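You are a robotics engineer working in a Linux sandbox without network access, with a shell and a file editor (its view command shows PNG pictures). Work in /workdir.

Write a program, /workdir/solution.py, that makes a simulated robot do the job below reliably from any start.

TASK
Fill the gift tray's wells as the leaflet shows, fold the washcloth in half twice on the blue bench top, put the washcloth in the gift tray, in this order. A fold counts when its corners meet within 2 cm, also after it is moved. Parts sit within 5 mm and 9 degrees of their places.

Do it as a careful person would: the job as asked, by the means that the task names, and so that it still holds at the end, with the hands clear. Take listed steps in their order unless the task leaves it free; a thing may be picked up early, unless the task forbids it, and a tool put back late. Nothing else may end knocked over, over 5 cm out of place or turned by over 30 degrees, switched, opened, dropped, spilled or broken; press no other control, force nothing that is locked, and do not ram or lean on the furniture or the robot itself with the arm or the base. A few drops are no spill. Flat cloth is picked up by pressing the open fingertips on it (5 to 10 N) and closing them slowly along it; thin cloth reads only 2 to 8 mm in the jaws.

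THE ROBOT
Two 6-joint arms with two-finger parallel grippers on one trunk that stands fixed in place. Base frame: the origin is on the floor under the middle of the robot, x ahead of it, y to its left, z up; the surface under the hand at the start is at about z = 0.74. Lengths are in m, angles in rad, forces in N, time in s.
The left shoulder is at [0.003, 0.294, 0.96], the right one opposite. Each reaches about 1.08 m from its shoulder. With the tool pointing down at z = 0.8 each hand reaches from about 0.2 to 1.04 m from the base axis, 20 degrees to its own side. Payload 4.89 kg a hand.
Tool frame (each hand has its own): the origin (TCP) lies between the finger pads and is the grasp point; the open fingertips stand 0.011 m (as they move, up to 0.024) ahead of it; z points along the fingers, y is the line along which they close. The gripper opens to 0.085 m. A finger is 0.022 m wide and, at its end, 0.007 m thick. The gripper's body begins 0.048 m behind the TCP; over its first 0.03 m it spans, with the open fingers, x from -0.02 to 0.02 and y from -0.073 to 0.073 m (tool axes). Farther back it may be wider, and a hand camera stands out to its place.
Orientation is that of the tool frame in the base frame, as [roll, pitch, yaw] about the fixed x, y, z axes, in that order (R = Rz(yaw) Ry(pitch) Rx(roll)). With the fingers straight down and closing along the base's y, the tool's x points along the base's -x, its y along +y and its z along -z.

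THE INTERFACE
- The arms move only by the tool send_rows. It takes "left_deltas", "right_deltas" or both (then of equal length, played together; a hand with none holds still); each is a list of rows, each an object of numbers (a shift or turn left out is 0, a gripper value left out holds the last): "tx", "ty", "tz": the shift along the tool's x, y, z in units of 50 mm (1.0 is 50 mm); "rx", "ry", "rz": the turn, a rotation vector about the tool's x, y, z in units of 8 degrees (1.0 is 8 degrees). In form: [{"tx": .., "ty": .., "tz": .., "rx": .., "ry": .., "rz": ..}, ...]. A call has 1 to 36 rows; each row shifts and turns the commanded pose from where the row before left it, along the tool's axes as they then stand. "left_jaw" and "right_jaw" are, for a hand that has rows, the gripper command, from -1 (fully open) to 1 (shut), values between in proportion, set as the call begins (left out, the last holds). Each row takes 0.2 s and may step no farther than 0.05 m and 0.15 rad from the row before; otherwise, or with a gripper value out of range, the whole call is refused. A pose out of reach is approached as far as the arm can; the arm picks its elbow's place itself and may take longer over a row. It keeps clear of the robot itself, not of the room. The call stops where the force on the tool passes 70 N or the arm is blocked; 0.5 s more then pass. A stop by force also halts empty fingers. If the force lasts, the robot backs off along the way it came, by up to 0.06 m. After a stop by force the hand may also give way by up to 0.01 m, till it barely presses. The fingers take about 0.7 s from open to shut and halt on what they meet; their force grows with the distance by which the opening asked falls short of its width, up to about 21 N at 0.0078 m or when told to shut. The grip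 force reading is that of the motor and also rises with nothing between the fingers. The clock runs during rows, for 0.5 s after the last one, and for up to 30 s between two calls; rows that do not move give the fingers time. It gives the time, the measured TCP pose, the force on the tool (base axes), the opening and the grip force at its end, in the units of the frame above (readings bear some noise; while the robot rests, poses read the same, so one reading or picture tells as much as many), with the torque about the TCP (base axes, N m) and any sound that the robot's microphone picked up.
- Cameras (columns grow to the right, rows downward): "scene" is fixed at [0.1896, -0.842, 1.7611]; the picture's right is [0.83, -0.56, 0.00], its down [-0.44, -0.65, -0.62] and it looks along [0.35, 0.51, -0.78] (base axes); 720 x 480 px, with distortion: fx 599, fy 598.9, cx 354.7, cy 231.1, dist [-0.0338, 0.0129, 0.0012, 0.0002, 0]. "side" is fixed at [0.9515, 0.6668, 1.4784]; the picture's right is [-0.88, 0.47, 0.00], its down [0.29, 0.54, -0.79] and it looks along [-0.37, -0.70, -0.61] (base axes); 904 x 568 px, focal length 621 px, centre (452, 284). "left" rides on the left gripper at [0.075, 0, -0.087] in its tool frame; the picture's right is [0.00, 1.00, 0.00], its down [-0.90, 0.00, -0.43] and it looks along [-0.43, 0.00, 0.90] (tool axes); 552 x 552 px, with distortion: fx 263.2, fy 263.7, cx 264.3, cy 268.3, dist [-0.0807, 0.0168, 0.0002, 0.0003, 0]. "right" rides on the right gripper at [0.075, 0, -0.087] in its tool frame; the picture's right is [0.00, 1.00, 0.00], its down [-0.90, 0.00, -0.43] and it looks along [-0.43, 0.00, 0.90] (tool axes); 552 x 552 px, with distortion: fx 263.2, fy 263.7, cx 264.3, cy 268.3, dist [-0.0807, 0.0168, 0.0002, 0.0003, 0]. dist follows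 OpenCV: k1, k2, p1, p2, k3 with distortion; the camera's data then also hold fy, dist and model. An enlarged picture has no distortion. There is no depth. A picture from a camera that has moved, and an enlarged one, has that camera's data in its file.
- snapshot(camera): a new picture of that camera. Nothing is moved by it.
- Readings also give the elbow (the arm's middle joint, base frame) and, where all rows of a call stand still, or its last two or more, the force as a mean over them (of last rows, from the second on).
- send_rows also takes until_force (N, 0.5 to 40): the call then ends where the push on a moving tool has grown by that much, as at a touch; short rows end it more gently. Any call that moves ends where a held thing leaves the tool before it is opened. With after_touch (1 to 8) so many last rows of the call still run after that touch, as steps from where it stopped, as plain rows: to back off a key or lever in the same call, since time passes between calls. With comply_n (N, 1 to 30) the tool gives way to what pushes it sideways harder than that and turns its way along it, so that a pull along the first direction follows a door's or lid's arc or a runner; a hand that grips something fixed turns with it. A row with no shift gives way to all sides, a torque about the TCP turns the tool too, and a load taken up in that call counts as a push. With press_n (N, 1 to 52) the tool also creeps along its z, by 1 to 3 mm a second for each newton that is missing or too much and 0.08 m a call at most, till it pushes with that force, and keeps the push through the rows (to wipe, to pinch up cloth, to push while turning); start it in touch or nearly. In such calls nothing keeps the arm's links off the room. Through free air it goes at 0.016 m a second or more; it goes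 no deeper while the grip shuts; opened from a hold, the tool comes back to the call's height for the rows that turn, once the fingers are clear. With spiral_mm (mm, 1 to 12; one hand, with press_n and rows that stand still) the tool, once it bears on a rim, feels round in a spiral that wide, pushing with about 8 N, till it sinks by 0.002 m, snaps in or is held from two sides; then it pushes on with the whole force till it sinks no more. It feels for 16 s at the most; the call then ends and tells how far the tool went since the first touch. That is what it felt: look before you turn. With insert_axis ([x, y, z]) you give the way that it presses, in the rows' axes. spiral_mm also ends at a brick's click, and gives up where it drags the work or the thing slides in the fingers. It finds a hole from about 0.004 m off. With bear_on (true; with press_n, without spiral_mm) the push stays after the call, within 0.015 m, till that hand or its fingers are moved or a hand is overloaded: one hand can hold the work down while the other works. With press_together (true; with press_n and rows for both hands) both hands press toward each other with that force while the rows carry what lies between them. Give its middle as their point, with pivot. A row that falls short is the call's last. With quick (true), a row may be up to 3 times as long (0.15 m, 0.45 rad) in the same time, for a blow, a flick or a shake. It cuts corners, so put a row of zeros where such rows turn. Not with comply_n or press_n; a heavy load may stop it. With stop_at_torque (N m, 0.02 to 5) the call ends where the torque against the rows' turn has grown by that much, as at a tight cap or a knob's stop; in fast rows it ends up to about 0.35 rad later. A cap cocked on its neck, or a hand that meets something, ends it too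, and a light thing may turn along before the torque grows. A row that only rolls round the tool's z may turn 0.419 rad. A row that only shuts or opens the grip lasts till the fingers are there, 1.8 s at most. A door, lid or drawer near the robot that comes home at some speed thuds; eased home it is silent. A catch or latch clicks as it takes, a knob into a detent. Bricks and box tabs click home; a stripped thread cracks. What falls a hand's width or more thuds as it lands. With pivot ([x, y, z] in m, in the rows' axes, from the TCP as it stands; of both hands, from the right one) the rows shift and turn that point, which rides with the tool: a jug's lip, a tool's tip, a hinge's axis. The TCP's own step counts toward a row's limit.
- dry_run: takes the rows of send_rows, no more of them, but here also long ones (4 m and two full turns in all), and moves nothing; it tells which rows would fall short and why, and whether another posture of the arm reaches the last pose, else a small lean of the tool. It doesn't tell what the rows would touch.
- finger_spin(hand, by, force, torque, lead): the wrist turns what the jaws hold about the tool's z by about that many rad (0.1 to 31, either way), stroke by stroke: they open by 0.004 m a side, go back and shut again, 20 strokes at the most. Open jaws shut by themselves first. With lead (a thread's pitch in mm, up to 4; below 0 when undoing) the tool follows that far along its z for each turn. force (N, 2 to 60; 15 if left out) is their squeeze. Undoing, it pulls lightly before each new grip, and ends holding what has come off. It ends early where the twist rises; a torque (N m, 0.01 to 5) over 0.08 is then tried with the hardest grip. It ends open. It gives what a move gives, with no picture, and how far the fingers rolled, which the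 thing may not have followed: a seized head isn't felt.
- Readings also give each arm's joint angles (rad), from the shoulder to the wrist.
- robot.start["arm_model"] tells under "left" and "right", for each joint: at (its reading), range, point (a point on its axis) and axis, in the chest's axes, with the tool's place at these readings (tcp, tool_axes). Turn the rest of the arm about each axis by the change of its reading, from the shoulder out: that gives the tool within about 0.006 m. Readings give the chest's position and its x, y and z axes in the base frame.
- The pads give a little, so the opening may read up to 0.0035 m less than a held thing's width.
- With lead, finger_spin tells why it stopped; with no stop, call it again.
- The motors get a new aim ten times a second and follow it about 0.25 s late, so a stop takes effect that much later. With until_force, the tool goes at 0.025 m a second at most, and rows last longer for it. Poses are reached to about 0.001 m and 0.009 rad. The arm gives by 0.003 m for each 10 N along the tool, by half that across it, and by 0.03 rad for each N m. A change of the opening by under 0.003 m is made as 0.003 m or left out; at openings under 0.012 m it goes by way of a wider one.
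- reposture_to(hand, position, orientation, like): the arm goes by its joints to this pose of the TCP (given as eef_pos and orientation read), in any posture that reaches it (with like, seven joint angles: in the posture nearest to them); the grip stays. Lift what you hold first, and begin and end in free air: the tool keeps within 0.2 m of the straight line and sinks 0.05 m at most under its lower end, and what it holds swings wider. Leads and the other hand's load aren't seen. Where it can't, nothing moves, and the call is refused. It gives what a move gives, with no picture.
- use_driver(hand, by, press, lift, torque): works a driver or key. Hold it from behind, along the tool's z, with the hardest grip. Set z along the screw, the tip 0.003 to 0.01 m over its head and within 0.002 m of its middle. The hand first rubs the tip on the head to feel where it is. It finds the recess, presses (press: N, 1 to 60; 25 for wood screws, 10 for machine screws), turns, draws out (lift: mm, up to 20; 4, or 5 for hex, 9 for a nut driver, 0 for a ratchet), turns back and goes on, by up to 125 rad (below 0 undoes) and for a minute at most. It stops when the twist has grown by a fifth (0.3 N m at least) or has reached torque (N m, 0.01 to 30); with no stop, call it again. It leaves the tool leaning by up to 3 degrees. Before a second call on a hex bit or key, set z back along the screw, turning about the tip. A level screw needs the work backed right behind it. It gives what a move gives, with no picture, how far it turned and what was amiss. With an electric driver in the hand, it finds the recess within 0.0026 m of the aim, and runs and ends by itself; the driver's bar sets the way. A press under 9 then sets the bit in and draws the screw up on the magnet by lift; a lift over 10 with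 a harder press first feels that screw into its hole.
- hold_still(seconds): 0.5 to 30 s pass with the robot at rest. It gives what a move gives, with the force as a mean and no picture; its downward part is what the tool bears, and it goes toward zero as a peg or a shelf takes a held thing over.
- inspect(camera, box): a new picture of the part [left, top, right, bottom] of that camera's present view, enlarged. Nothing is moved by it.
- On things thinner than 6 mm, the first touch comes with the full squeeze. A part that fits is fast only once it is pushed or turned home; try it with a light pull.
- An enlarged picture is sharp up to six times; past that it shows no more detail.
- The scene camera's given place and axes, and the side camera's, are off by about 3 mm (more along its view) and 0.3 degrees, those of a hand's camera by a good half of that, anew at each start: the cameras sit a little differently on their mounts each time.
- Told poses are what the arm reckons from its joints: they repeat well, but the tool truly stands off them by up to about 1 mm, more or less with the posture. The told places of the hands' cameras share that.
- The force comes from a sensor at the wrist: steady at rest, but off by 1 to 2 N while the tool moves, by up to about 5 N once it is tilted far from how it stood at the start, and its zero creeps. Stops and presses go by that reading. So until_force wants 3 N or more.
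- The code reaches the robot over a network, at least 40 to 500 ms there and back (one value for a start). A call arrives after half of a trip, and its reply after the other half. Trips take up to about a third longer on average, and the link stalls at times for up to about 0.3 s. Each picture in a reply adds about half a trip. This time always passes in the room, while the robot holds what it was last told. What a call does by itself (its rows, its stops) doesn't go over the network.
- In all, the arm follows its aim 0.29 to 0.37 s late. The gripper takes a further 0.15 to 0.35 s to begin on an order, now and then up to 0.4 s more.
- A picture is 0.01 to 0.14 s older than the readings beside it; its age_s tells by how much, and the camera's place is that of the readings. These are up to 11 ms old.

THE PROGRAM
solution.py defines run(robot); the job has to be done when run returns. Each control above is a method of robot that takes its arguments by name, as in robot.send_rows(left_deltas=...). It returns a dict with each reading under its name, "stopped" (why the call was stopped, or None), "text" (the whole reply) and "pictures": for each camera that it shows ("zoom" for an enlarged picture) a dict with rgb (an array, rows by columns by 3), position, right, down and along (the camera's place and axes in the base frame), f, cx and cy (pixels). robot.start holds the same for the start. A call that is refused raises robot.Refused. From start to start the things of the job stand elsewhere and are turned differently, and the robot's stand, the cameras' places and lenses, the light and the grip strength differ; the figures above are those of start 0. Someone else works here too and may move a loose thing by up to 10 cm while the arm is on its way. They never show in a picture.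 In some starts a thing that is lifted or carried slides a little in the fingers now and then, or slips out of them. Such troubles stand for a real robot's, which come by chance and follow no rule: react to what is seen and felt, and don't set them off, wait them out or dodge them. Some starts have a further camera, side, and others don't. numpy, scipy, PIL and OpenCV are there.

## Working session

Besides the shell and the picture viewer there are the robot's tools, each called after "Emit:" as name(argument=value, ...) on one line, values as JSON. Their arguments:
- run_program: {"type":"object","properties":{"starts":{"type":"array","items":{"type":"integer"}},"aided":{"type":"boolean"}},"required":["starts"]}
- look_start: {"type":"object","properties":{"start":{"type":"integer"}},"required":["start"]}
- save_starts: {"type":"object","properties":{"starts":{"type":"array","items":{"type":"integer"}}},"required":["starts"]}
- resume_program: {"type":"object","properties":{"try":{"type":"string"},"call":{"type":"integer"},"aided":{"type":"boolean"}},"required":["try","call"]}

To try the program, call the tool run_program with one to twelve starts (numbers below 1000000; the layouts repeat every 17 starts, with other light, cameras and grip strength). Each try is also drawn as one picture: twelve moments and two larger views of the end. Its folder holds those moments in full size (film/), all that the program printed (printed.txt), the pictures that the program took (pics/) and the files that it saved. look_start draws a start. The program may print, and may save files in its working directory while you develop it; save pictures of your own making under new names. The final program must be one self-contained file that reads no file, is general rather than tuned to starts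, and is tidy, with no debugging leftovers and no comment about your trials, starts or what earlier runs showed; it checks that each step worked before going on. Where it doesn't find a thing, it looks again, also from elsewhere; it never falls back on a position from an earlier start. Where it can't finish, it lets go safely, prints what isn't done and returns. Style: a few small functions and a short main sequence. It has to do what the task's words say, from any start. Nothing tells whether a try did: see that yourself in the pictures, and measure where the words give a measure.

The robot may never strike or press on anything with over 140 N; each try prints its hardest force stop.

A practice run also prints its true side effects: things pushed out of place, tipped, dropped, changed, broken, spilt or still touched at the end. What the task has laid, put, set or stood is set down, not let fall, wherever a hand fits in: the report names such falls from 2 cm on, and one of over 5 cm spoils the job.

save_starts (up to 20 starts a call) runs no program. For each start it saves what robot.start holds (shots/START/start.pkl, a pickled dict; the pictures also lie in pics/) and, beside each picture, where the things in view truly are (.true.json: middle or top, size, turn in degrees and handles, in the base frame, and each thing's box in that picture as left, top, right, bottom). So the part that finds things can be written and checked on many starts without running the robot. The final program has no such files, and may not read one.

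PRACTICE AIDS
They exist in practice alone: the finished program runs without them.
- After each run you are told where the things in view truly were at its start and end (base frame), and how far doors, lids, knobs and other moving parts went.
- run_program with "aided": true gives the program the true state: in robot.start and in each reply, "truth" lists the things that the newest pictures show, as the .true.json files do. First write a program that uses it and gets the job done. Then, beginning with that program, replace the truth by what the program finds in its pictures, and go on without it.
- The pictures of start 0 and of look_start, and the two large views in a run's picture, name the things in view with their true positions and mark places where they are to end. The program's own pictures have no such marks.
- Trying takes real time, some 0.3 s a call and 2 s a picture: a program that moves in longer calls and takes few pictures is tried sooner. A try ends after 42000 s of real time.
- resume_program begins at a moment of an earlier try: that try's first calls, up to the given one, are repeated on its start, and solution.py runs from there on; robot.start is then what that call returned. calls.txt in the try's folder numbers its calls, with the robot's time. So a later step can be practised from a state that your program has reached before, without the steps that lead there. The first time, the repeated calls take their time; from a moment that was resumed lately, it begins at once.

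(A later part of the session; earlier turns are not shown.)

```bash
cd /workdir && ls runs | tail -5 && wc -l src/*.py solution.py && cat dev/var.py && cat src/f_cloth.py
```

```text
022_start2216
022_start2241
022_start2246
022_start2274
022_start2285
  180 src/a_head.py
   87 src/b_see.py
  206 src/c_things.py
   89 src/d_scene.py
  230 src/e_parts.py
  182 src/f_cloth.py
   25 src/z_main.py
 1120 solution.py
 2119 total
import os as _o
P=dict(h2=.067,l2=.06,G=.07,fl=.021,lat=.035,F=10,of=8,a1=1,a2=1,to=.08,tilt=.1)
_V=[dict(),dict(to=.085,of=11),dict(a1=0),dict(a2=0,to=.085),
    dict(G=.078,to=.085),dict(G=.078,to=.085,of=11),dict(G=.078,fl=.016,to=.085),dict(G=.078,to=.085,lat=.045),
    dict(G=.085,to=.085),dict(G=.085,to=.085,of=11,tilt=0),dict(G=.085,to=.085,a2=1.5),dict(G=.078,to=.085,a1=1.4,a2=1.4)]
try: P.update(_V[int(_o.getcwd().split('start')[-1])//17%len(_V)])
except ValueError: pass
def fold_to_the_right(rig, cloth):
    depth, width = cloth.half
    if pinch(rig, cloth, {"right": pose(cloth.at(0.05 - depth, width - 0.028), 0.776, cloth.yaw)}, 0.05, 10, 0.005):
        swing_over(rig, {"right": cloth.at(0.047 - depth, P['l2'] - width)}, P['h2'], 0.05)
    return cloth.at(0, -0.06)
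def stroke(rig,a,b,way,force):
    at=rig.pose('right')
    for g in np.linspace(a,b,int(abs(a-b)/.012)+2)[1:]:
        rig.go('right',pose(at[:2]+way*(a-g)/2,rig.pose('right')[2],at[3],at[4:]),gap=g,still=1,press_n=force)
def carry_to_tray(rig, cloth, tray):
    gap=P['G']; inset=P['fl']+gap/2; hanging=0.14-inset-(gap-0.016)/2; left=toward(cloth.yaw + np.pi / 2)
    grip = (P['lat'], inset) - cloth.half
    touch_down(rig, cloth, {"right": tip_pose(cloth.at(*grip), 0.76, cloth.yaw, P['tilt'] * left)}, gap, P['F'])
    stroke(rig,gap,.018,P['a1']*left,P['F']); rig.grip(['right'],0,still=2,press_n=P['F']); print('> pinch True [%.1f]'%(rig.gap('right')*1e3))
    here=rig.pose('right')[:2]
    rig.go("right", *(pose(here + share * hanging * left, 0.78 + z, cloth.yaw)
                      for share, z in ((0.2, 0.6 * hanging), (0.6, hanging), (0.7, 0.21))), step=0.025)
    def laying(yaw):
        end, back = tray.at(COMPARTMENT) + turned(grip + (0, 0.004+P['a2']*(gap-.018)/2), yaw), toward(yaw + np.pi / 2)
        return [tip_pose(end + share * hanging * back, FLOOR + z, yaw, -lean * back) for share, z, lean in (
            (1.1, 0.22, 0.25), (1.1, hanging + 0.02, 0.25), (0.6, 0.55 * hanging + 0.02, 0.5),
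            (0.2, 0.053, 0.5), (0, 0.048, 0.5), (0, 0.03, 0.4), (0, 0.02, 0))]
    path = max((laying(tray.yaw + turn) for turn in (-np.pi / 2, np.pi / 2)),
               key=lambda path: min(min(spare_reach("right", at), 0.01) - 0.003 * abs(wrap(at[3])) for at in path))
    rig.go("right", leaned_to_reach("right", path[0]), step=0.035)
    rig.go("right", *path[1:5], step=0.015)
    rig.go("right", *path[5:], step=0.008)
    rig.grip(["right"], None, still=4, press_n=P['of'])
    stroke(rig,.018,P['to'],P['a2']*toward(path[-1][3]+np.pi/2),P['of']); rig.rise(['right'],CARRY); rig.grip(['right'],OPEN)
    return tray.at(COMPARTMENT)
# ---------------------------------------------------------------- handling cloth

# Half the depth and width of the outline: flat, folded once, folded twice.
FLAT, ONCE, TWICE = (0.137, 0.136), (0.067, 0.14), (0.068, 0.07)


def measure_cloth(rig, near):
    """The cloth's outline as seen from right above, looked for at this place first."""
    for _ in range(4):
        rig.approach("right", leaned_to_reach("right", pose(near + [0.02, 0], 1.08, 0), 0.34))
        cloth = find_cloth(rig.look("right"))
        if cloth and np.linalg.norm(cloth.xy - near) < 0.03:
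            return cloth
        near = (cloth or survey(rig, {}).cloth).xy
    raise Trouble("can't make out the washcloth")


def measures(cloth, half):
    return abs(cloth.half - half).max() < 0.008


def lies_as_measured(view, cloth):
    """Whether the picture shows the cloth within its outline, and the bench beyond it."""
    def beyond(colour, z):
        return cloth.outside(view.hit(np.argwhere(view.mask(colour))[::7, ::-1], z))

    cloth_beyond = np.min([beyond("cloth", BENCH + z) for z in (0, 0.015, 0.03)], 0)
    wrong = (abs(cloth_beyond - 0.025) < 0.02).sum() + (beyond("bench", BENCH) < -0.008).sum()
    return wrong < 0.03 * len(cloth_beyond)


def touch_down(rig, cloth, places, gap, force):
    """Press the open fingertips on the cloth, unless it has been moved meanwhile."""
    above = {hand: leaned_to_reach(hand, raised(at, CARRY)) for hand, at in places.items()}
    rig.move({hand: [at] for hand, at in {**PARK, **above}.items()}, gap=gap)
    rig.move({hand: [raised(at, 0.83), at] for hand, at in places.items()}, step=0.03)
    if not lies_as_measured(rig.look("right"), cloth):
        rig.rise(places, CARRY)
        return False
    rig.grip(places, gap, still=5, press_n=force)
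    return True


def let_go(rig, hands, gap):
    """Open step by step while pressing, which spreads a pinch out again."""
    for opening in np.linspace(gap, 0.03, int(gap / 0.02))[::-1]:
        rig.grip(hands, opening, still=2, press_n=7)
    rig.rise(hands, CARRY)


def pinch(rig, cloth, places, gap, force, least):
    """Gather the cloth between the fingers; tells whether each hand holds at least this much."""
    if not touch_down(rig, cloth, places, gap, force):
        return False
    for opening in np.linspace(gap, 0, int(gap / 0.018) + 2)[1:]:
        rig.grip(places, opening, still=2, press_n=force)
    if all(rig.gap(hand) > least for hand in places):
        return True
    let_go(rig, places, min(gap + 0.015, OPEN))
    return False


# ---------------------------------------------------------------- folding

def swing_over(rig, ends, height, gap):
    """Carry a pinched edge over in an arc, with the fingers turning toward the crease, and lay it down."""
    def arc(*stages):
        return {hand: [tip_pose(at[:2] + share * (ends[hand] - at[:2]), BENCH + z, at[3],
                                lean * toward(angle_of(at[:2] - ends[hand]))) for share, z, lean in stages]
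                for hand, at in starts.items()}

    starts = {hand: rig.pose(hand) for hand in ends}
    rig.move(arc((0.05, 0.033, 0), (0.25, 0.82 * height, 0.1), (0.52, height, 0.3), (0.79, 0.73 * height, 0.5)), 0.02)
    rig.move(arc((1, 0.026, 0.6)), 0.015)
    rig.grip(ends, gap)
    rig.move(arc((1.27, 0.055, 0.6), (1.27, 0.15, 0.3)), 0.03)


def grips_across(cloth, u, v):
    """A pose for each hand, on its own side, with the fingers closing along u and the camera outside."""
    return {hand: pose(cloth.at(u, side * v), 0.772, cloth.yaw - side * np.pi / 2) for hand, side in SIDE.items()}


def far_edge_grips(cloth):
    """The outer fingers stand just beyond the edge, so that they push it into the pinch."""
    return grips_across(cloth, cloth.half[0] - 0.013, cloth.half[1] - 0.03)


def room_to_fold(cloth, obstacles, front):
    """The least that is to spare at this place: of reach, of bench, and round the hands in both folds."""
    grips, left = far_edge_grips(cloth), toward(cloth.yaw + np.pi / 2)
    swung = tip_pose(cloth.at(-0.075, -0.15), BENCH + 0.04, cloth.yaw, 0.6 * left)
    return min(*(spare_reach(hand, at) for hand, at in grips.items()),
               *(cloth.at(-0.14, v)[0] - front + 0.01 for v in (-0.14, 0.14)),
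               *(clearance(at, 0.05, obstacles) - 0.015 for at in (*grips.values(), swung)))


def slide(rig, cloth, scene):
    """Slide the flat cloth, squared, to the nearest place with room to fold it."""
    obstacles, front = scene.obstacles(), scene.front
    goal = max((Cloth(xy, 0, cloth.half) for xy in np.mgrid[0.55:0.8:0.01, -0.1:0.2:0.01].reshape(2, -1).T),
               key=lambda goal: min(room_to_fold(goal, obstacles, front), 0.015)
               - 0.01 * np.linalg.norm(goal.xy - cloth.xy))
    if touch_down(rig, cloth, grips_across(cloth, -0.07, 0.1), 0.03, 5):
        ends = grips_across(goal, -0.07, 0.1)
        rig.move({hand: [raised(at, rig.pose(hand)[2])] for hand, at in ends.items()}, 0.006, press_n=5)
        rig.rise(SIDE, CARRY)
    return goal.xy


def fold_toward_robot(rig, cloth):
    """The upper half lands a little to the right, as it will be the inner one in the second fold."""
    depth, width = cloth.half
    if pinch(rig, cloth, far_edge_grips(cloth), 0.037, 7, 0.002):
        ends = {hand: cloth.at(0.042 - depth, side * (width - 0.03) - 0.007) for hand, side in SIDE.items()}
        swing_over(rig, ends, 0.088, 0.03)
    return cloth.at(-0.06, 0)


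def fold_to_the_right(rig, cloth):
    depth, width = cloth.half
    if pinch(rig, cloth, {"right": pose(cloth.at(0.05 - depth, width - 0.028), 0.776, cloth.yaw)}, 0.05, 10, 0.005):
        swing_over(rig, {"right": cloth.at(0.047 - depth, 0.056 - width)}, 0.066, 0.05)
    return cloth.at(0, -0.06)


def fold_twice(rig, scene):
    """Take the step that the outline calls for, till it is that of the twice folded cloth."""
    near = scene.cloth.xy
    for _ in range(10):
        cloth = measure_cloth(rig, near)
        if measures(cloth, TWICE):
            return cloth
        if measures(cloth, ONCE):
            near = fold_to_the_right(rig, cloth)
        elif not measures(cloth, FLAT):
            raise Trouble("the washcloth lies crooked")
        elif room_to_fold(cloth, scene.obstacles(), scene.front) > 0:
            near = fold_toward_robot(rig, cloth)
        else:
            near = slide(rig, cloth, scene)
    raise Trouble("the washcloth doesn't fold")


# ---------------------------------------------------------------- putting it in the tray

def carry_to_tray(rig, cloth, tray):
    """Pinch all four layers by their corners, let the rest hang, and lay it down from its crease on."""
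    gap, hanging, left = 0.07, 0.057, toward(cloth.yaw + np.pi / 2)
    grip = (0.035, 0.056) - cloth.half
    if not pinch(rig, cloth, {"right": tip_pose(cloth.at(*grip), 0.76, cloth.yaw, 0.1 * left)}, gap, 10, 0.015):
        return cloth.xy
    rig.go("right", *(pose(cloth.at(*grip) + share * hanging * left, 0.78 + z, cloth.yaw)
                      for share, z in ((0.2, 0.6 * hanging), (0.6, hanging), (0.7, 0.21))), step=0.025)

    def laying(yaw):
        end, back = tray.at(COMPARTMENT) + turned(grip + (0, 0.004), yaw), toward(yaw + np.pi / 2)
        return [tip_pose(end + share * hanging * back, FLOOR + z, yaw, -lean * back) for share, z, lean in (
            (1.1, 0.22, 0.25), (1.1, hanging + 0.02, 0.25), (0.6, 0.55 * hanging + 0.02, 0.5),
            (0.2, 0.053, 0.5), (0, 0.048, 0.5), (0, 0.03, 0.4), (0, 0.02, 0))]

    path = max((laying(tray.yaw + turn) for turn in (-np.pi / 2, np.pi / 2)),
               key=lambda path: min(min(spare_reach("right", at), 0.01) - 0.003 * abs(wrap(at[3])) for at in path))
    rig.go("right", leaned_to_reach("right", path[0]), step=0.035)
    rig.go("right", *path[1:5], step=0.015)
    rig.go("right", *path[5:], step=0.008)
    rig.grip(["right"], None, still=4, press_n=7)
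    let_go(rig, ["right"], OPEN)
    return tray.at(COMPARTMENT)


def put_in_tray(rig, cloth, seated):
    for _ in range(4):
        tray = survey(rig, seated).tray
        cloth = measure_cloth(rig, carry_to_tray(rig, cloth, tray))
        if not measures(cloth, TWICE):
            raise Trouble("the washcloth's folds have shifted")
        if np.linalg.norm(cloth.xy - tray.at(COMPARTMENT)) < 0.035:
            return
        if tray.outside(cloth.xy) < 0.05:
            raise Trouble("the washcloth lies over the tray's rim")
    raise Trouble("can't pinch all layers of the washcloth")
```

Emit:
run_program(starts=[2461,2468,2489,2305,2328,2329,2351,2372,2393,2399,2420,2445], aided=true)

```text
start 2461: the program ran to its end; ended at 124 s after 70 calls; force stops 0; side effects: none; picture: runs/023_start2461/film.png
truly, at the start (base frame, m): gift tray middle [0.752, -0.517, 0.756], turned -168.0 degrees; shampoo miniature middle [0.747, 0.212, 0.784], turned -40.0 degrees; cologne miniature middle [0.855, 0.144, 0.784], turned 28.0 degrees; lotion miniature middle [0.675, 0.137, 0.784], turned 100.0 degrees; bath salt jar middle [0.574, 0.087, 0.766], turned -29.0 degrees; face cream jar middle [0.629, 0.209, 0.766], turned 112.0 degrees; body scrub jar middle [0.543, 0.257, 0.766], turned -51.0 degrees; washcloth middle [0.661, -0.12, 0.743], its own corners [[0.496, -0.014, 0.743], [0.554, -0.283, 0.743], [0.826, -0.227, 0.743], [0.769, 0.045, 0.744]], 100% lying open; blue bench top top [0.78, -0.15, 0.74], turned 90.0 degrees; gift tray top [0.739, -0.456, 0.745], turned -168.0 degrees
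truly, at the end (base frame, m): gift tray middle [0.752, -0.517, 0.756], turned -168.0 degrees; shampoo miniature middle [0.747, 0.212, 0.784], turned -40.0 degrees; cologne miniature middle [0.855, 0.144, 0.784], turned 28.0 degrees; lotion miniature middle [0.675, 0.137, 0.784], turned 100.0 degrees; bath salt jar middle [0.574, 0.087, 0.766], turned -29.0 degrees; face cream jar middle [0.629, 0.209, 0.766], turned 112.0 degrees; body scrub jar middle [0.543, 0.257, 0.766], turned -51.0 degrees; washcloth middle [0.738, -0.449, 0.764], its own corners [[0.675, -0.402, 0.769], [0.665, -0.422, 0.748], [0.662, -0.407, 0.754], [0.66, -0.41, 0.759]], 22% lying open; blue bench top top [0.78, -0.15, 0.74], turned 90.0 degrees; gift tray top [0.739, -0.456, 0.745], turned -168.0 degrees

start 2468: the program ran to its end; ended at 127 s after 70 calls; force stops 0; side effects: none; picture: runs/023_start2468/film.png
truly, at the start (base frame, m): gift tray middle [0.762, -0.426, 0.756], turned 42.0 degrees; shampoo miniature middle [0.946, 0.25, 0.784], turned 91.0 degrees; cologne miniature middle [0.695, 0.367, 0.784], turned -143.0 degrees; lotion miniature middle [0.68, 0.201, 0.784], turned 59.0 degrees; bath salt jar middle [0.617, 0.42, 0.766], turned 10.0 degrees; face cream jar middle [0.741, 0.289, 0.766], turned -21.0 degrees; body scrub jar middle [0.883, 0.451, 0.766], turned 89.0 degrees; washcloth middle [0.746, 0.0, 0.743], its own corners [[0.593, 0.12, 0.743], [0.626, -0.153, 0.743], [0.901, -0.121, 0.743], [0.869, 0.154, 0.744]], 100% lying open; blue bench top top [0.88, 0.0, 0.74], turned 90.0 degrees; gift tray top [0.804, -0.472, 0.745], turned 42.0 degrees
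truly, at the end (base frame, m): gift tray middle [0.762, -0.426, 0.756], turned 42.0 degrees; shampoo miniature middle [0.946, 0.25, 0.784], turned 91.0 degrees; cologne miniature middle [0.695, 0.367, 0.784], turned -143.0 degrees; lotion miniature middle [0.68, 0.201, 0.784], turned 59.0 degrees; bath salt jar middle [0.617, 0.42, 0.766], turned 10.0 degrees; face cream jar middle [0.741, 0.289, 0.766], turned -21.0 degrees; body scrub jar middle [0.883, 0.451, 0.766], turned 89.0 degrees; washcloth middle [0.801, -0.465, 0.764], its own corners [[0.721, -0.457, 0.771], [0.73, -0.475, 0.748], [0.717, -0.469, 0.755], [0.711, -0.47, 0.761]], 23% lying open; blue bench top top [0.88, 0.0, 0.74], turned 90.0 degrees; gift tray top [0.804, -0.472, 0.745], turned 42.0 degrees

start 2489: the program ran to its end; ended at 167 s after 82 calls; force stops 0; side effects: none; picture: runs/023_start2489/film.png
truly, at the start (base frame, m): gift tray middle [0.835, -0.302, 0.756], turned 77.0 degrees; shampoo miniature middle [0.804, 0.331, 0.784], turned -96.0 degrees; cologne miniature middle [0.844, 0.239, 0.784], turned -106.0 degrees; lotion miniature middle [0.661, 0.295, 0.784], turned -179.0 degrees; bath salt jar middle [0.688, 0.369, 0.766], turned -107.0 degrees; face cream jar middle [0.723, 0.512, 0.766], turned -85.0 degrees; body scrub jar middle [0.694, 0.439, 0.766], turned 29.0 degrees; washcloth middle [0.825, 0.083, 0.743], its own corners [[0.669, 0.199, 0.743], [0.71, -0.073, 0.743], [0.984, -0.033, 0.743], [0.942, 0.242, 0.744]], 100% lying open; blue bench top top [0.93, 0.0, 0.74], turned 90.0 degrees; gift tray top [0.896, -0.316, 0.745], turned 77.0 degrees
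truly, at the end (base frame, m): gift tray middle [0.835, -0.302, 0.756], turned 77.0 degrees; shampoo miniature middle [0.804, 0.331, 0.784], turned -96.0 degrees; cologne miniature middle [0.844, 0.239, 0.784], turned -106.0 degrees; lotion miniature middle [0.661, 0.295, 0.784], turned -179.0 degrees; bath salt jar middle [0.688, 0.369, 0.766], turned -107.0 degrees; face cream jar middle [0.723, 0.512, 0.766], turned -85.0 degrees; body scrub jar middle [0.694, 0.439, 0.766], turned 29.0 degrees; washcloth middle [0.913, -0.306, 0.767], its own corners [[0.989, -0.309, 0.777], [0.955, -0.35, 0.748], [0.992, -0.281, 0.748], [0.987, -0.273, 0.753]], 21% lying open; blue bench top top [0.93, 0.0, 0.74], turned 90.0 degrees; gift tray top [0.896, -0.316, 0.745], turned 77.0 degrees

start 2305: the program ran to its end; ended at 145 s after 78 calls; force stops 0; side effects: none; picture: runs/023_start2305/film.png
truly, at the start (base frame, m): gift tray middle [0.587, -0.38, 0.756], turned -8.0 degrees; shampoo miniature middle [0.877, 0.333, 0.784], turned -30.0 degrees; cologne miniature middle [0.728, 0.356, 0.784], turned -122.0 degrees; lotion miniature middle [0.518, 0.384, 0.784], turned 87.0 degrees; bath salt jar middle [0.816, 0.424, 0.766], turned -155.0 degrees; face cream jar middle [0.683, 0.494, 0.766], turned 22.0 degrees; body scrub jar middle [0.673, 0.246, 0.766], turned -43.0 degrees; washcloth middle [0.598, -0.007, 0.743], its own corners [[0.433, 0.096, 0.743], [0.495, -0.172, 0.743], [0.766, -0.111, 0.743], [0.704, 0.16, 0.744]], 100% lying open; blue bench top top [0.73, 0.0, 0.74], turned 90.0 degrees; gift tray top [0.578, -0.442, 0.745], turned -8.0 degrees; leaflet middle [0.883, 0.017, 0.873], turned -89.0 degrees
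truly, at the end (base frame, m): gift tray middle [0.587, -0.38, 0.756], turned -8.0 degrees; shampoo miniature middle [0.877, 0.333, 0.784], turned -30.0 degrees; cologne miniature middle [0.728, 0.356, 0.784], turned -122.0 degrees; lotion miniature middle [0.518, 0.384, 0.784], turned 87.0 degrees; bath salt jar middle [0.816, 0.424, 0.766], turned -155.0 degrees; face cream jar middle [0.683, 0.494, 0.766], turned 22.0 degrees; body scrub jar middle [0.673, 0.246, 0.766], turned -43.0 degrees; washcloth middle [0.569, -0.451, 0.763], its own corners [[0.62, -0.518, 0.769], [0.601, -0.52, 0.748], [0.632, -0.512, 0.75], [0.634, -0.517, 0.756]], 23% lying open; blue bench top top [0.73, 0.0, 0.74], turned 90.0 degrees; gift tray top [0.578, -0.442, 0.745], turned -8.0 degrees

start 2328: the program ran to its end; ended at 146 s after 79 calls; force stops 0; side effects: none; picture: runs/023_start2328/film.png
truly, at the start (base frame, m): gift tray middle [0.788, -0.347, 0.756], turned -49.0 degrees; shampoo miniature middle [0.78, 0.277, 0.784], turned 165.0 degrees; cologne miniature middle [0.588, 0.336, 0.784], turned -143.0 degrees; lotion miniature middle [0.608, 0.485, 0.784], turned 52.0 degrees; bath salt jar middle [0.699, 0.426, 0.766], turned 80.0 degrees; face cream jar middle [0.792, 0.413, 0.766], turned 43.0 degrees; body scrub jar middle [0.903, 0.329, 0.766], turned -131.0 degrees; washcloth middle [0.784, 0.036, 0.743], its own corners [[0.621, 0.142, 0.743], [0.678, -0.127, 0.743], [0.95, -0.071, 0.743], [0.893, 0.201, 0.744]], 100% lying open; blue bench top top [0.88, 0.05, 0.74], turned 90.0 degrees; gift tray top [0.741, -0.388, 0.745], turned -49.0 degrees
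truly, at the end (base frame, m): gift tray middle [0.788, -0.347, 0.756], turned -49.0 degrees; shampoo miniature middle [0.78, 0.277, 0.784], turned 165.0 degrees; cologne miniature middle [0.588, 0.336, 0.784], turned -143.0 degrees; lotion miniature middle [0.608, 0.485, 0.784], turned 52.0 degrees; bath salt jar middle [0.699, 0.426, 0.766], turned 80.0 degrees; face cream jar middle [0.792, 0.413, 0.766], turned 43.0 degrees; body scrub jar middle [0.903, 0.329, 0.766], turned -131.0 degrees; washcloth middle [0.73, -0.388, 0.765], its own corners [[0.724, -0.47, 0.768], [0.741, -0.463, 0.748], [0.738, -0.473, 0.753], [0.735, -0.477, 0.759]], 22% lying open; blue bench top top [0.88, 0.05, 0.74], turned 90.0 degrees; gift tray top [0.741, -0.388, 0.745], turned -49.0 degrees

start 2329: the program ran to its end; ended at 126 s after 71 calls; force stops 0; side effects: none; picture: runs/023_start2329/film.png
truly, at the start (base frame, m): gift tray middle [0.673, -0.572, 0.756], turned 25.0 degrees; shampoo miniature middle [0.632, 0.351, 0.784], turned -135.0 degrees; cologne miniature middle [0.771, 0.072, 0.756], turned -7.0 degrees; lotion miniature middle [0.497, 0.083, 0.784], turned -68.0 degrees; bath salt jar middle [0.648, 0.069, 0.766], turned 149.0 degrees; face cream jar middle [0.722, 0.238, 0.766], turned -10.0 degrees; body scrub jar middle [0.675, 0.134, 0.766], turned 168.0 degrees; washcloth middle [0.643, -0.131, 0.743], its own corners [[0.495, -0.004, 0.743], [0.516, -0.278, 0.743], [0.793, -0.258, 0.743], [0.772, 0.018, 0.744]], 100% lying open; blue bench top top [0.73, -0.15, 0.74], turned 90.0 degrees; gift tray top [0.699, -0.628, 0.745], turned 25.0 degrees; leaflet middle [0.938, -0.033, 0.873], turned -92.0 degrees
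truly, at the end (base frame, m): gift tray middle [0.673, -0.572, 0.756], turned 25.0 degrees; shampoo miniature middle [0.632, 0.351, 0.784], turned -135.0 degrees; cologne miniature middle [0.771, 0.072, 0.756], turned -7.0 degrees; lotion miniature middle [0.497, 0.083, 0.784], turned -68.0 degrees; bath salt jar middle [0.648, 0.069, 0.766], turned 149.0 degrees; face cream jar middle [0.722, 0.238, 0.766], turned -10.0 degrees; body scrub jar middle [0.675, 0.134, 0.766], turned 168.0 degrees; washcloth middle [0.696, -0.621, 0.76], its own corners [[0.622, -0.587, 0.77], [0.609, -0.597, 0.748], [0.608, -0.593, 0.756], [0.608, -0.594, 0.762]], 25% lying open; blue bench top top [0.73, -0.15, 0.74], turned 90.0 degrees; gift tray top [0.699, -0.628, 0.745], turned 25.0 degrees

start 2351: the program ran to its end; ended at 166 s after 79 calls; force stops 0; side effects: none; picture: runs/023_start2351/film.png
truly, at the start (base frame, m): gift tray middle [0.721, -0.317, 0.756], turned 160.0 degrees; shampoo miniature middle [0.721, 0.446, 0.784], turned -158.0 degrees; cologne miniature middle [0.555, 0.502, 0.784], turned 98.0 degrees; lotion miniature middle [0.519, 0.376, 0.784], turned 71.0 degrees; bath salt jar middle [0.761, 0.519, 0.766], turned 39.0 degrees; face cream jar middle [0.777, 0.374, 0.766], turned -28.0 degrees; body scrub jar middle [0.668, 0.298, 0.766], turned -84.0 degrees; washcloth middle [0.731, 0.076, 0.743], its own corners [[0.584, 0.203, 0.743], [0.603, -0.071, 0.743], [0.88, -0.053, 0.743], [0.862, 0.224, 0.744]], 100% lying open; blue bench top top [0.83, 0.05, 0.74], turned 90.0 degrees; gift tray top [0.742, -0.258, 0.745], turned 160.0 degrees
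truly, at the end (base frame, m): gift tray middle [0.721, -0.317, 0.756], turned 160.0 degrees; shampoo miniature middle [0.721, 0.446, 0.784], turned -158.0 degrees; cologne miniature middle [0.555, 0.502, 0.784], turned 98.0 degrees; lotion miniature middle [0.519, 0.376, 0.784], turned 71.0 degrees; bath salt jar middle [0.761, 0.519, 0.766], turned 39.0 degrees; face cream jar middle [0.777, 0.374, 0.766], turned -28.0 degrees; body scrub jar middle [0.668, 0.298, 0.766], turned -84.0 degrees; washcloth middle [0.724, -0.263, 0.765], its own corners [[0.761, -0.329, 0.771], [0.774, -0.321, 0.748], [0.771, -0.33, 0.754], [0.768, -0.335, 0.759]], 21% lying open; blue bench top top [0.83, 0.05, 0.74], turned 90.0 degrees; gift tray top [0.742, -0.258, 0.745], turned 160.0 degrees

start 2372: the program ran to its end; ended at 122 s after 71 calls; force stops 0; side effects: none; picture: runs/023_start2372/film.png
truly, at the start (base frame, m): gift tray middle [0.778, -0.426, 0.756], turned 157.0 degrees; shampoo miniature middle [0.754, 0.16, 0.784], turned -80.0 degrees; cologne miniature middle [0.655, 0.146, 0.784], turned -110.0 degrees; lotion miniature middle [0.75, 0.28, 0.784], turned 57.0 degrees; bath salt jar middle [0.828, 0.281, 0.766], turned -17.0 degrees; face cream jar middle [0.631, 0.215, 0.766], turned 175.0 degrees; body scrub jar middle [0.573, 0.426, 0.766], turned 56.0 degrees; washcloth middle [0.71, -0.02, 0.743], its own corners [[0.546, 0.086, 0.743], [0.604, -0.183, 0.743], [0.876, -0.127, 0.743], [0.819, 0.145, 0.744]], 100% lying open; blue bench top top [0.83, -0.05, 0.74], turned 90.0 degrees; gift tray top [0.802, -0.368, 0.745], turned 157.0 degrees
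truly, at the end (base frame, m): gift tray middle [0.778, -0.426, 0.756], turned 157.0 degrees; shampoo miniature middle [0.754, 0.16, 0.784], turned -80.0 degrees; cologne miniature middle [0.655, 0.146, 0.784], turned -110.0 degrees; lotion miniature middle [0.75, 0.28, 0.784], turned 57.0 degrees; bath salt jar middle [0.828, 0.281, 0.766], turned -17.0 degrees; face cream jar middle [0.631, 0.215, 0.766], turned 175.0 degrees; body scrub jar middle [0.573, 0.426, 0.766], turned 56.0 degrees; washcloth middle [0.801, -0.372, 0.763], its own corners [[0.832, -0.448, 0.767], [0.851, -0.442, 0.748], [0.846, -0.45, 0.756], [0.845, -0.452, 0.762]], 23% lying open; blue bench top top [0.83, -0.05, 0.74], turned 90.0 degrees; gift tray top [0.802, -0.368, 0.745], turned 157.0 degrees

start 2393: the program ran to its end; ended at 122 s after 71 calls; force stops 0; side effects: none; picture: runs/023_start2393/film.png
truly, at the start (base frame, m): gift tray middle [0.752, -0.517, 0.756], turned -168.0 degrees; shampoo miniature middle [0.747, 0.212, 0.784], turned -40.0 degrees; cologne miniature middle [0.855, 0.144, 0.784], turned 28.0 degrees; lotion miniature middle [0.675, 0.137, 0.784], turned 100.0 degrees; bath salt jar middle [0.574, 0.087, 0.766], turned -29.0 degrees; face cream jar middle [0.629, 0.209, 0.766], turned 112.0 degrees; body scrub jar middle [0.543, 0.257, 0.766], turned -51.0 degrees; washcloth middle [0.661, -0.12, 0.743], its own corners [[0.496, -0.014, 0.743], [0.554, -0.283, 0.743], [0.826, -0.227, 0.743], [0.769, 0.045, 0.744]], 100% lying open; blue bench top top [0.78, -0.15, 0.74], turned 90.0 degrees; gift tray top [0.739, -0.456, 0.745], turned -168.0 degrees
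truly, at the end (base frame, m): gift tray middle [0.752, -0.517, 0.756], turned -168.0 degrees; shampoo miniature middle [0.747, 0.212, 0.784], turned -40.0 degrees; cologne miniature middle [0.855, 0.144, 0.784], turned 28.0 degrees; lotion miniature middle [0.675, 0.137, 0.784], turned 100.0 degrees; bath salt jar middle [0.574, 0.087, 0.766], turned -29.0 degrees; face cream jar middle [0.629, 0.209, 0.766], turned 112.0 degrees; body scrub jar middle [0.543, 0.257, 0.766], turned -51.0 degrees; washcloth middle [0.75, -0.447, 0.762], its own corners [[0.685, -0.397, 0.764], [0.67, -0.415, 0.748], [0.668, -0.408, 0.757], [0.671, -0.4, 0.76]], 24% lying open; blue bench top top [0.78, -0.15, 0.74], turned 90.0 degrees; gift tray top [0.739, -0.456, 0.745], turned -168.0 degrees

start 2399: the program ran to its end; ended at 139 s after 79 calls; force stops 0; side effects: none; picture: runs/023_start2399/film.png
truly, at the start (base frame, m): gift tray middle [0.778, -0.476, 0.756], turned 66.0 degrees; shampoo miniature middle [0.955, 0.212, 0.784], turned 68.0 degrees; cologne miniature middle [0.854, 0.271, 0.784], turned -150.0 degrees; lotion miniature middle [0.699, 0.347, 0.784], turned -135.0 degrees; bath salt jar middle [0.549, 0.309, 0.766], turned 131.0 degrees; face cream jar middle [0.774, 0.167, 0.766], turned 0.0 degrees; body scrub jar middle [0.627, 0.411, 0.766], turned -1.0 degrees; washcloth middle [0.773, -0.045, 0.743], its own corners [[0.606, 0.054, 0.743], [0.673, -0.212, 0.743], [0.943, -0.146, 0.743], [0.876, 0.124, 0.744]], 100% lying open; blue bench top top [0.83, -0.05, 0.74], turned 90.0 degrees; gift tray top [0.836, -0.501, 0.745], turned 66.0 degrees
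truly, at the end (base frame, m): gift tray middle [0.778, -0.476, 0.756], turned 66.0 degrees; shampoo miniature middle [0.955, 0.212, 0.784], turned 68.0 degrees; cologne miniature middle [0.854, 0.271, 0.784], turned -150.0 degrees; lotion miniature middle [0.699, 0.347, 0.784], turned -135.0 degrees; bath salt jar middle [0.549, 0.309, 0.766], turned 131.0 degrees; face cream jar middle [0.774, 0.167, 0.766], turned 0.0 degrees; body scrub jar middle [0.627, 0.411, 0.766], turned -1.0 degrees; washcloth middle [0.83, -0.497, 0.759], its own corners [[0.75, -0.526, 0.769], [0.748, -0.539, 0.748], [0.749, -0.539, 0.757], [0.746, -0.539, 0.763]], 25% lying open; blue bench top top [0.83, -0.05, 0.74], turned 90.0 degrees; gift tray top [0.836, -0.501, 0.745], turned 66.0 degrees

start 2420: the program ran to its end; ended at 166 s after 79 calls; force stops 0; side effects: none; picture: runs/023_start2420/film.png
truly, at the start (base frame, m): gift tray middle [0.799, -0.458, 0.756], turned 30.0 degrees; shampoo miniature middle [0.809, 0.125, 0.784], turned -178.0 degrees; cologne miniature middle [0.814, 0.287, 0.784], turned 95.0 degrees; lotion miniature middle [0.911, 0.268, 0.784], turned -105.0 degrees; bath salt jar middle [0.822, 0.43, 0.766], turned -20.0 degrees; face cream jar middle [0.831, 0.227, 0.766], turned 171.0 degrees; body scrub jar middle [0.643, 0.106, 0.766], turned 123.0 degrees; washcloth middle [0.81, -0.07, 0.743], its own corners [[0.646, 0.035, 0.743], [0.704, -0.234, 0.743], [0.976, -0.177, 0.743], [0.919, 0.095, 0.744]], 100% lying open; blue bench top top [0.93, -0.1, 0.74], turned 90.0 degrees; gift tray top [0.831, -0.512, 0.745], turned 30.0 degrees
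truly, at the end (base frame, m): gift tray middle [0.799, -0.458, 0.756], turned 30.0 degrees; shampoo miniature middle [0.809, 0.125, 0.784], turned -178.0 degrees; cologne miniature middle [0.814, 0.287, 0.784], turned 95.0 degrees; lotion miniature middle [0.911, 0.268, 0.784], turned -105.0 degrees; bath salt jar middle [0.822, 0.43, 0.766], turned -20.0 degrees; face cream jar middle [0.831, 0.227, 0.766], turned 171.0 degrees; body scrub jar middle [0.643, 0.106, 0.766], turned 123.0 degrees; washcloth middle [0.824, -0.525, 0.758], its own corners [[0.9, -0.553, 0.765], [0.914, -0.547, 0.748], [0.913, -0.546, 0.756], [0.913, -0.546, 0.762]], 26% lying open; blue bench top top [0.93, -0.1, 0.74], turned 90.0 degrees; gift tray top [0.831, -0.512, 0.745], turned 30.0 degrees

start 2445: the program ran to its end; ended at 122 s after 71 calls; force stops 0; side effects: none; picture: runs/023_start2445/film.png
truly, at the start (base frame, m): gift tray middle [0.76, -0.403, 0.756], turned 143.0 degrees; shampoo miniature middle [0.617, 0.394, 0.784], turned 83.0 degrees; cologne miniature middle [0.852, 0.345, 0.784], turned -88.0 degrees; lotion miniature middle [0.957, 0.147, 0.784], turned -55.0 degrees; bath salt jar middle [0.785, 0.18, 0.766], turned 62.0 degrees; face cream jar middle [0.62, 0.162, 0.766], turned 1.0 degrees; body scrub jar middle [0.644, 0.261, 0.766], turned 109.0 degrees; washcloth middle [0.712, -0.013, 0.743], its own corners [[0.549, 0.093, 0.743], [0.606, -0.176, 0.743], [0.878, -0.12, 0.743], [0.821, 0.152, 0.744]], 100% lying open; blue bench top top [0.88, -0.05, 0.74], turned 90.0 degrees; gift tray top [0.798, -0.354, 0.745], turned 143.0 degrees
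truly, at the end (base frame, m): gift tray middle [0.76, -0.403, 0.756], turned 143.0 degrees; shampoo miniature middle [0.617, 0.394, 0.784], turned 83.0 degrees; cologne miniature middle [0.852, 0.345, 0.784], turned -88.0 degrees; lotion miniature middle [0.957, 0.147, 0.784], turned -55.0 degrees; bath salt jar middle [0.785, 0.18, 0.766], turned 62.0 degrees; face cream jar middle [0.62, 0.162, 0.766], turned 1.0 degrees; body scrub jar middle [0.644, 0.261, 0.766], turned 109.0 degrees; washcloth middle [0.772, -0.347, 0.767], its own corners [[0.779, -0.425, 0.775], [0.78, -0.406, 0.748], [0.779, -0.422, 0.752], [0.782, -0.429, 0.756]], 20% lying open; blue bench top top [0.88, -0.05, 0.74], turned 90.0 degrees; gift tray top [0.798, -0.354, 0.745], turned 143.0 degrees
```

```bash
cd /workdir && python3 dev/cs.py 023; cat dev/cs.py; cat dev/ct.py
```

```text
2305 v3 P[4.5, 4.8] F1 9 9 P[11.5] [136x138 2,-7 -2,-5 -1,5 S12 top69] P[20.0] [128x145 31,9 33,4 19,3 S33 top85]
2328 v4 P[4.0, 4.0] F1 10 7 P[10.0] [136x138 3,-5 2,-5 2,8 S13 top69] P[18.0] [148x122 -9,-5 -14,-5 -17,7 S18 top9] Stopped: the washcloth's folds have shifted. Not done: put i
2329 v5 P[4.7, 6.0] F1 9 4 P[9.6] [135x139 0,-2 0,-5 0,11 S16 top68] P[19.2] [138x143 1,4 1,3 16,2 S16 top81]
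2351 v6 P[4.0, 5.5] F1 12 9 P[9.7] [135x138 3,-7 0,-4 2,7 S14 top69] P[18.1] [124x140 -2,-9 -5,-14 -12,-9 S15 top01]
2372 v7 P[4.8, 4.4] F1 10 6 P[11.6] [136x138 1,-5 0,-6 2,6 S12 top67] P[21.3] [133x142 -2,-9 -3,-11 -16,-11 S20 top84]
2393 v8 P[4.5, 4.5] F1 10 6 P[9.6] [138x140 0,-5 -4,-1 -2,13 S19 top68] P[21.3] [136x147 0,7 5,14 20,13 S23 top8]
2399 v9 P[5.3, 4.8] F1 7 8 P[12.4] [136x140 4,-5 2,-7 1,6 S13 top69] P[22.5] [143x135 1,0 -2,0 -2,13 S14 top82]
2420 v10 P[4.1, 4.1] F1 5 6 P[8.4] [136x138 1,-4 2,-2 0,13 S17 top69] P[18.9] [139x144 0,1 0,1 -15,3 S15 top75]
2445 v11 P[3.9, 3.9] F1 12 8 P[9.6] [136x138 2,-6 -3,-2 2,8 S13 top69] P[18.9] [112x137 6,-15 12,-20 7,-18 S23 top03] Stopped: the washcloth's folds have shifted. Not done: put i
2461 v0 P[4.0, 4.0] F1 11 6 P[8.8] [134x140 0,-4 3,-7 2,9 S16 top67] P[17.5] [122x142 2,15 0,13 16,15 S22 top91]
2468 v1 P[4.4, 4.4] F1 11 7 P[11.5] [136x137 2,-4 0,-2 2,9 S13 top69] P[20.8] [144x125 -14,-4 -18,-8 -18,8 S20 top85]
2489 v2 P[4.4, 4.4] F1 9 8 P[8.8] [135x140 4,-4 4,-7 1,8 S15 top69] P[18.7] [154x115 -11,78 -19,81 3,53 S83 top99] [154x115 -13,77 -22,80 2,53 S83 top99] Stopped: the washcloth's folds have shifted. Not done: put i
import sys,re,ast,glob,numpy as np
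for f in sorted(glob.glob('/workdir/runs/%s_start*'%sys.argv[1]),key=lambda f:int(f.split('start')[-1])):
    L=open(f+'/log.txt').read().split('\n'); o=[]; S=''
    for l in L:
        if l.startswith('     cloth'): S=l.split()[-3:]
        if l.startswith('> pinch'): o.append('P'+l.split(' ',3)[3]+('' if 'True' in l else 'X'))
        if l.startswith('> find_cloth') and 'true' in l:
            sz=ast.literal_eval(l[l.index('size')+5:l.index('true')]); C=np.array(ast.literal_eval(l[l.index('true')+5:]))
            if min(sz)>200: continue
            if max(sz)>200: o.append('F1 %.0f %.0f'%(np.linalg.norm(C[0]-C[3]),np.linalg.norm(C[1]-C[2])))
            else: o.append('[%.0fx%.0f %s S%s top%s]'%(*sz,' '.join('%d,%d'%tuple(np.round(C[i]-C[1])) for i in (2,3,0)),S[2],S[0][3:]))
        if l.startswith(('Stopped','Traceback')): o.append(l[:60])
    s=int(f.split('start')[-1]); print(s,'v%d'%(s//17%12),' '.join(o))
import sys,re,ast,numpy as np
for d in sys.argv[1:]:
    L=open('/workdir/runs/%s/log.txt'%d).read().split('\n'); o=[]
    for i,l in enumerate(L):
        m=re.search(r'carry_to_tray(\S*) (\d+) .*r (\[.*?\]) g(\S+) F(\[.*?\])',l)
        if not m: continue
        c=next(x for x in L[i:i+4] if x.startswith('     cloth')); C=np.array(ast.literal_eval(c[11:c.index(']]')+2]),float)
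        o.append((m[1].split('/')[-1][:3],ast.literal_eval(m[3]),float(m[4]),ast.literal_eval(m[5])[2],C,c.split()[-3]))
    k=max(i for i,x in enumerate(o) if x[0]=='pin'); print('==',d)
    for i,(n,p,g,F,C,top) in enumerate(o):
        j=1 if i<=k+1 else -1; ref=o[j]; w=np.array(ref[1][:2])*1e3-ref[4][1,:2]
        a=np.arctan2(w[1],w[0])+np.arctan2(35,60); v=np.array([np.cos(a),np.sin(a)]); u=np.array([v[1],-v[0]])
        if i in (1,k,k+1) or i>k+2: print(' ',n,'z%.0f g%.0f F%d'%(p[2]*1e3-740,g,F),'b%.0f'%((C[1,:2]-np.array(p[:2])*1e3)@v),' '.join('%d,%d'%((C[q]-C[1])[:2]@u,(C[q]-C[1])[:2]@v) for q in (2,3,0)),'t'+top[3:],end=';')
    print()
```

```bash
cd /workdir && python3 dev/ct.py $(cd runs; ls -d 023_start*)
```

```text
Traceback (most recent call last):
  File "/workdir/dev/ct.py", line 9, in <module>
    k=max(i for i,x in enumerate(o) if x[0]=='pin'); print('==',d)
ValueError: max() iterable argument is empty
```

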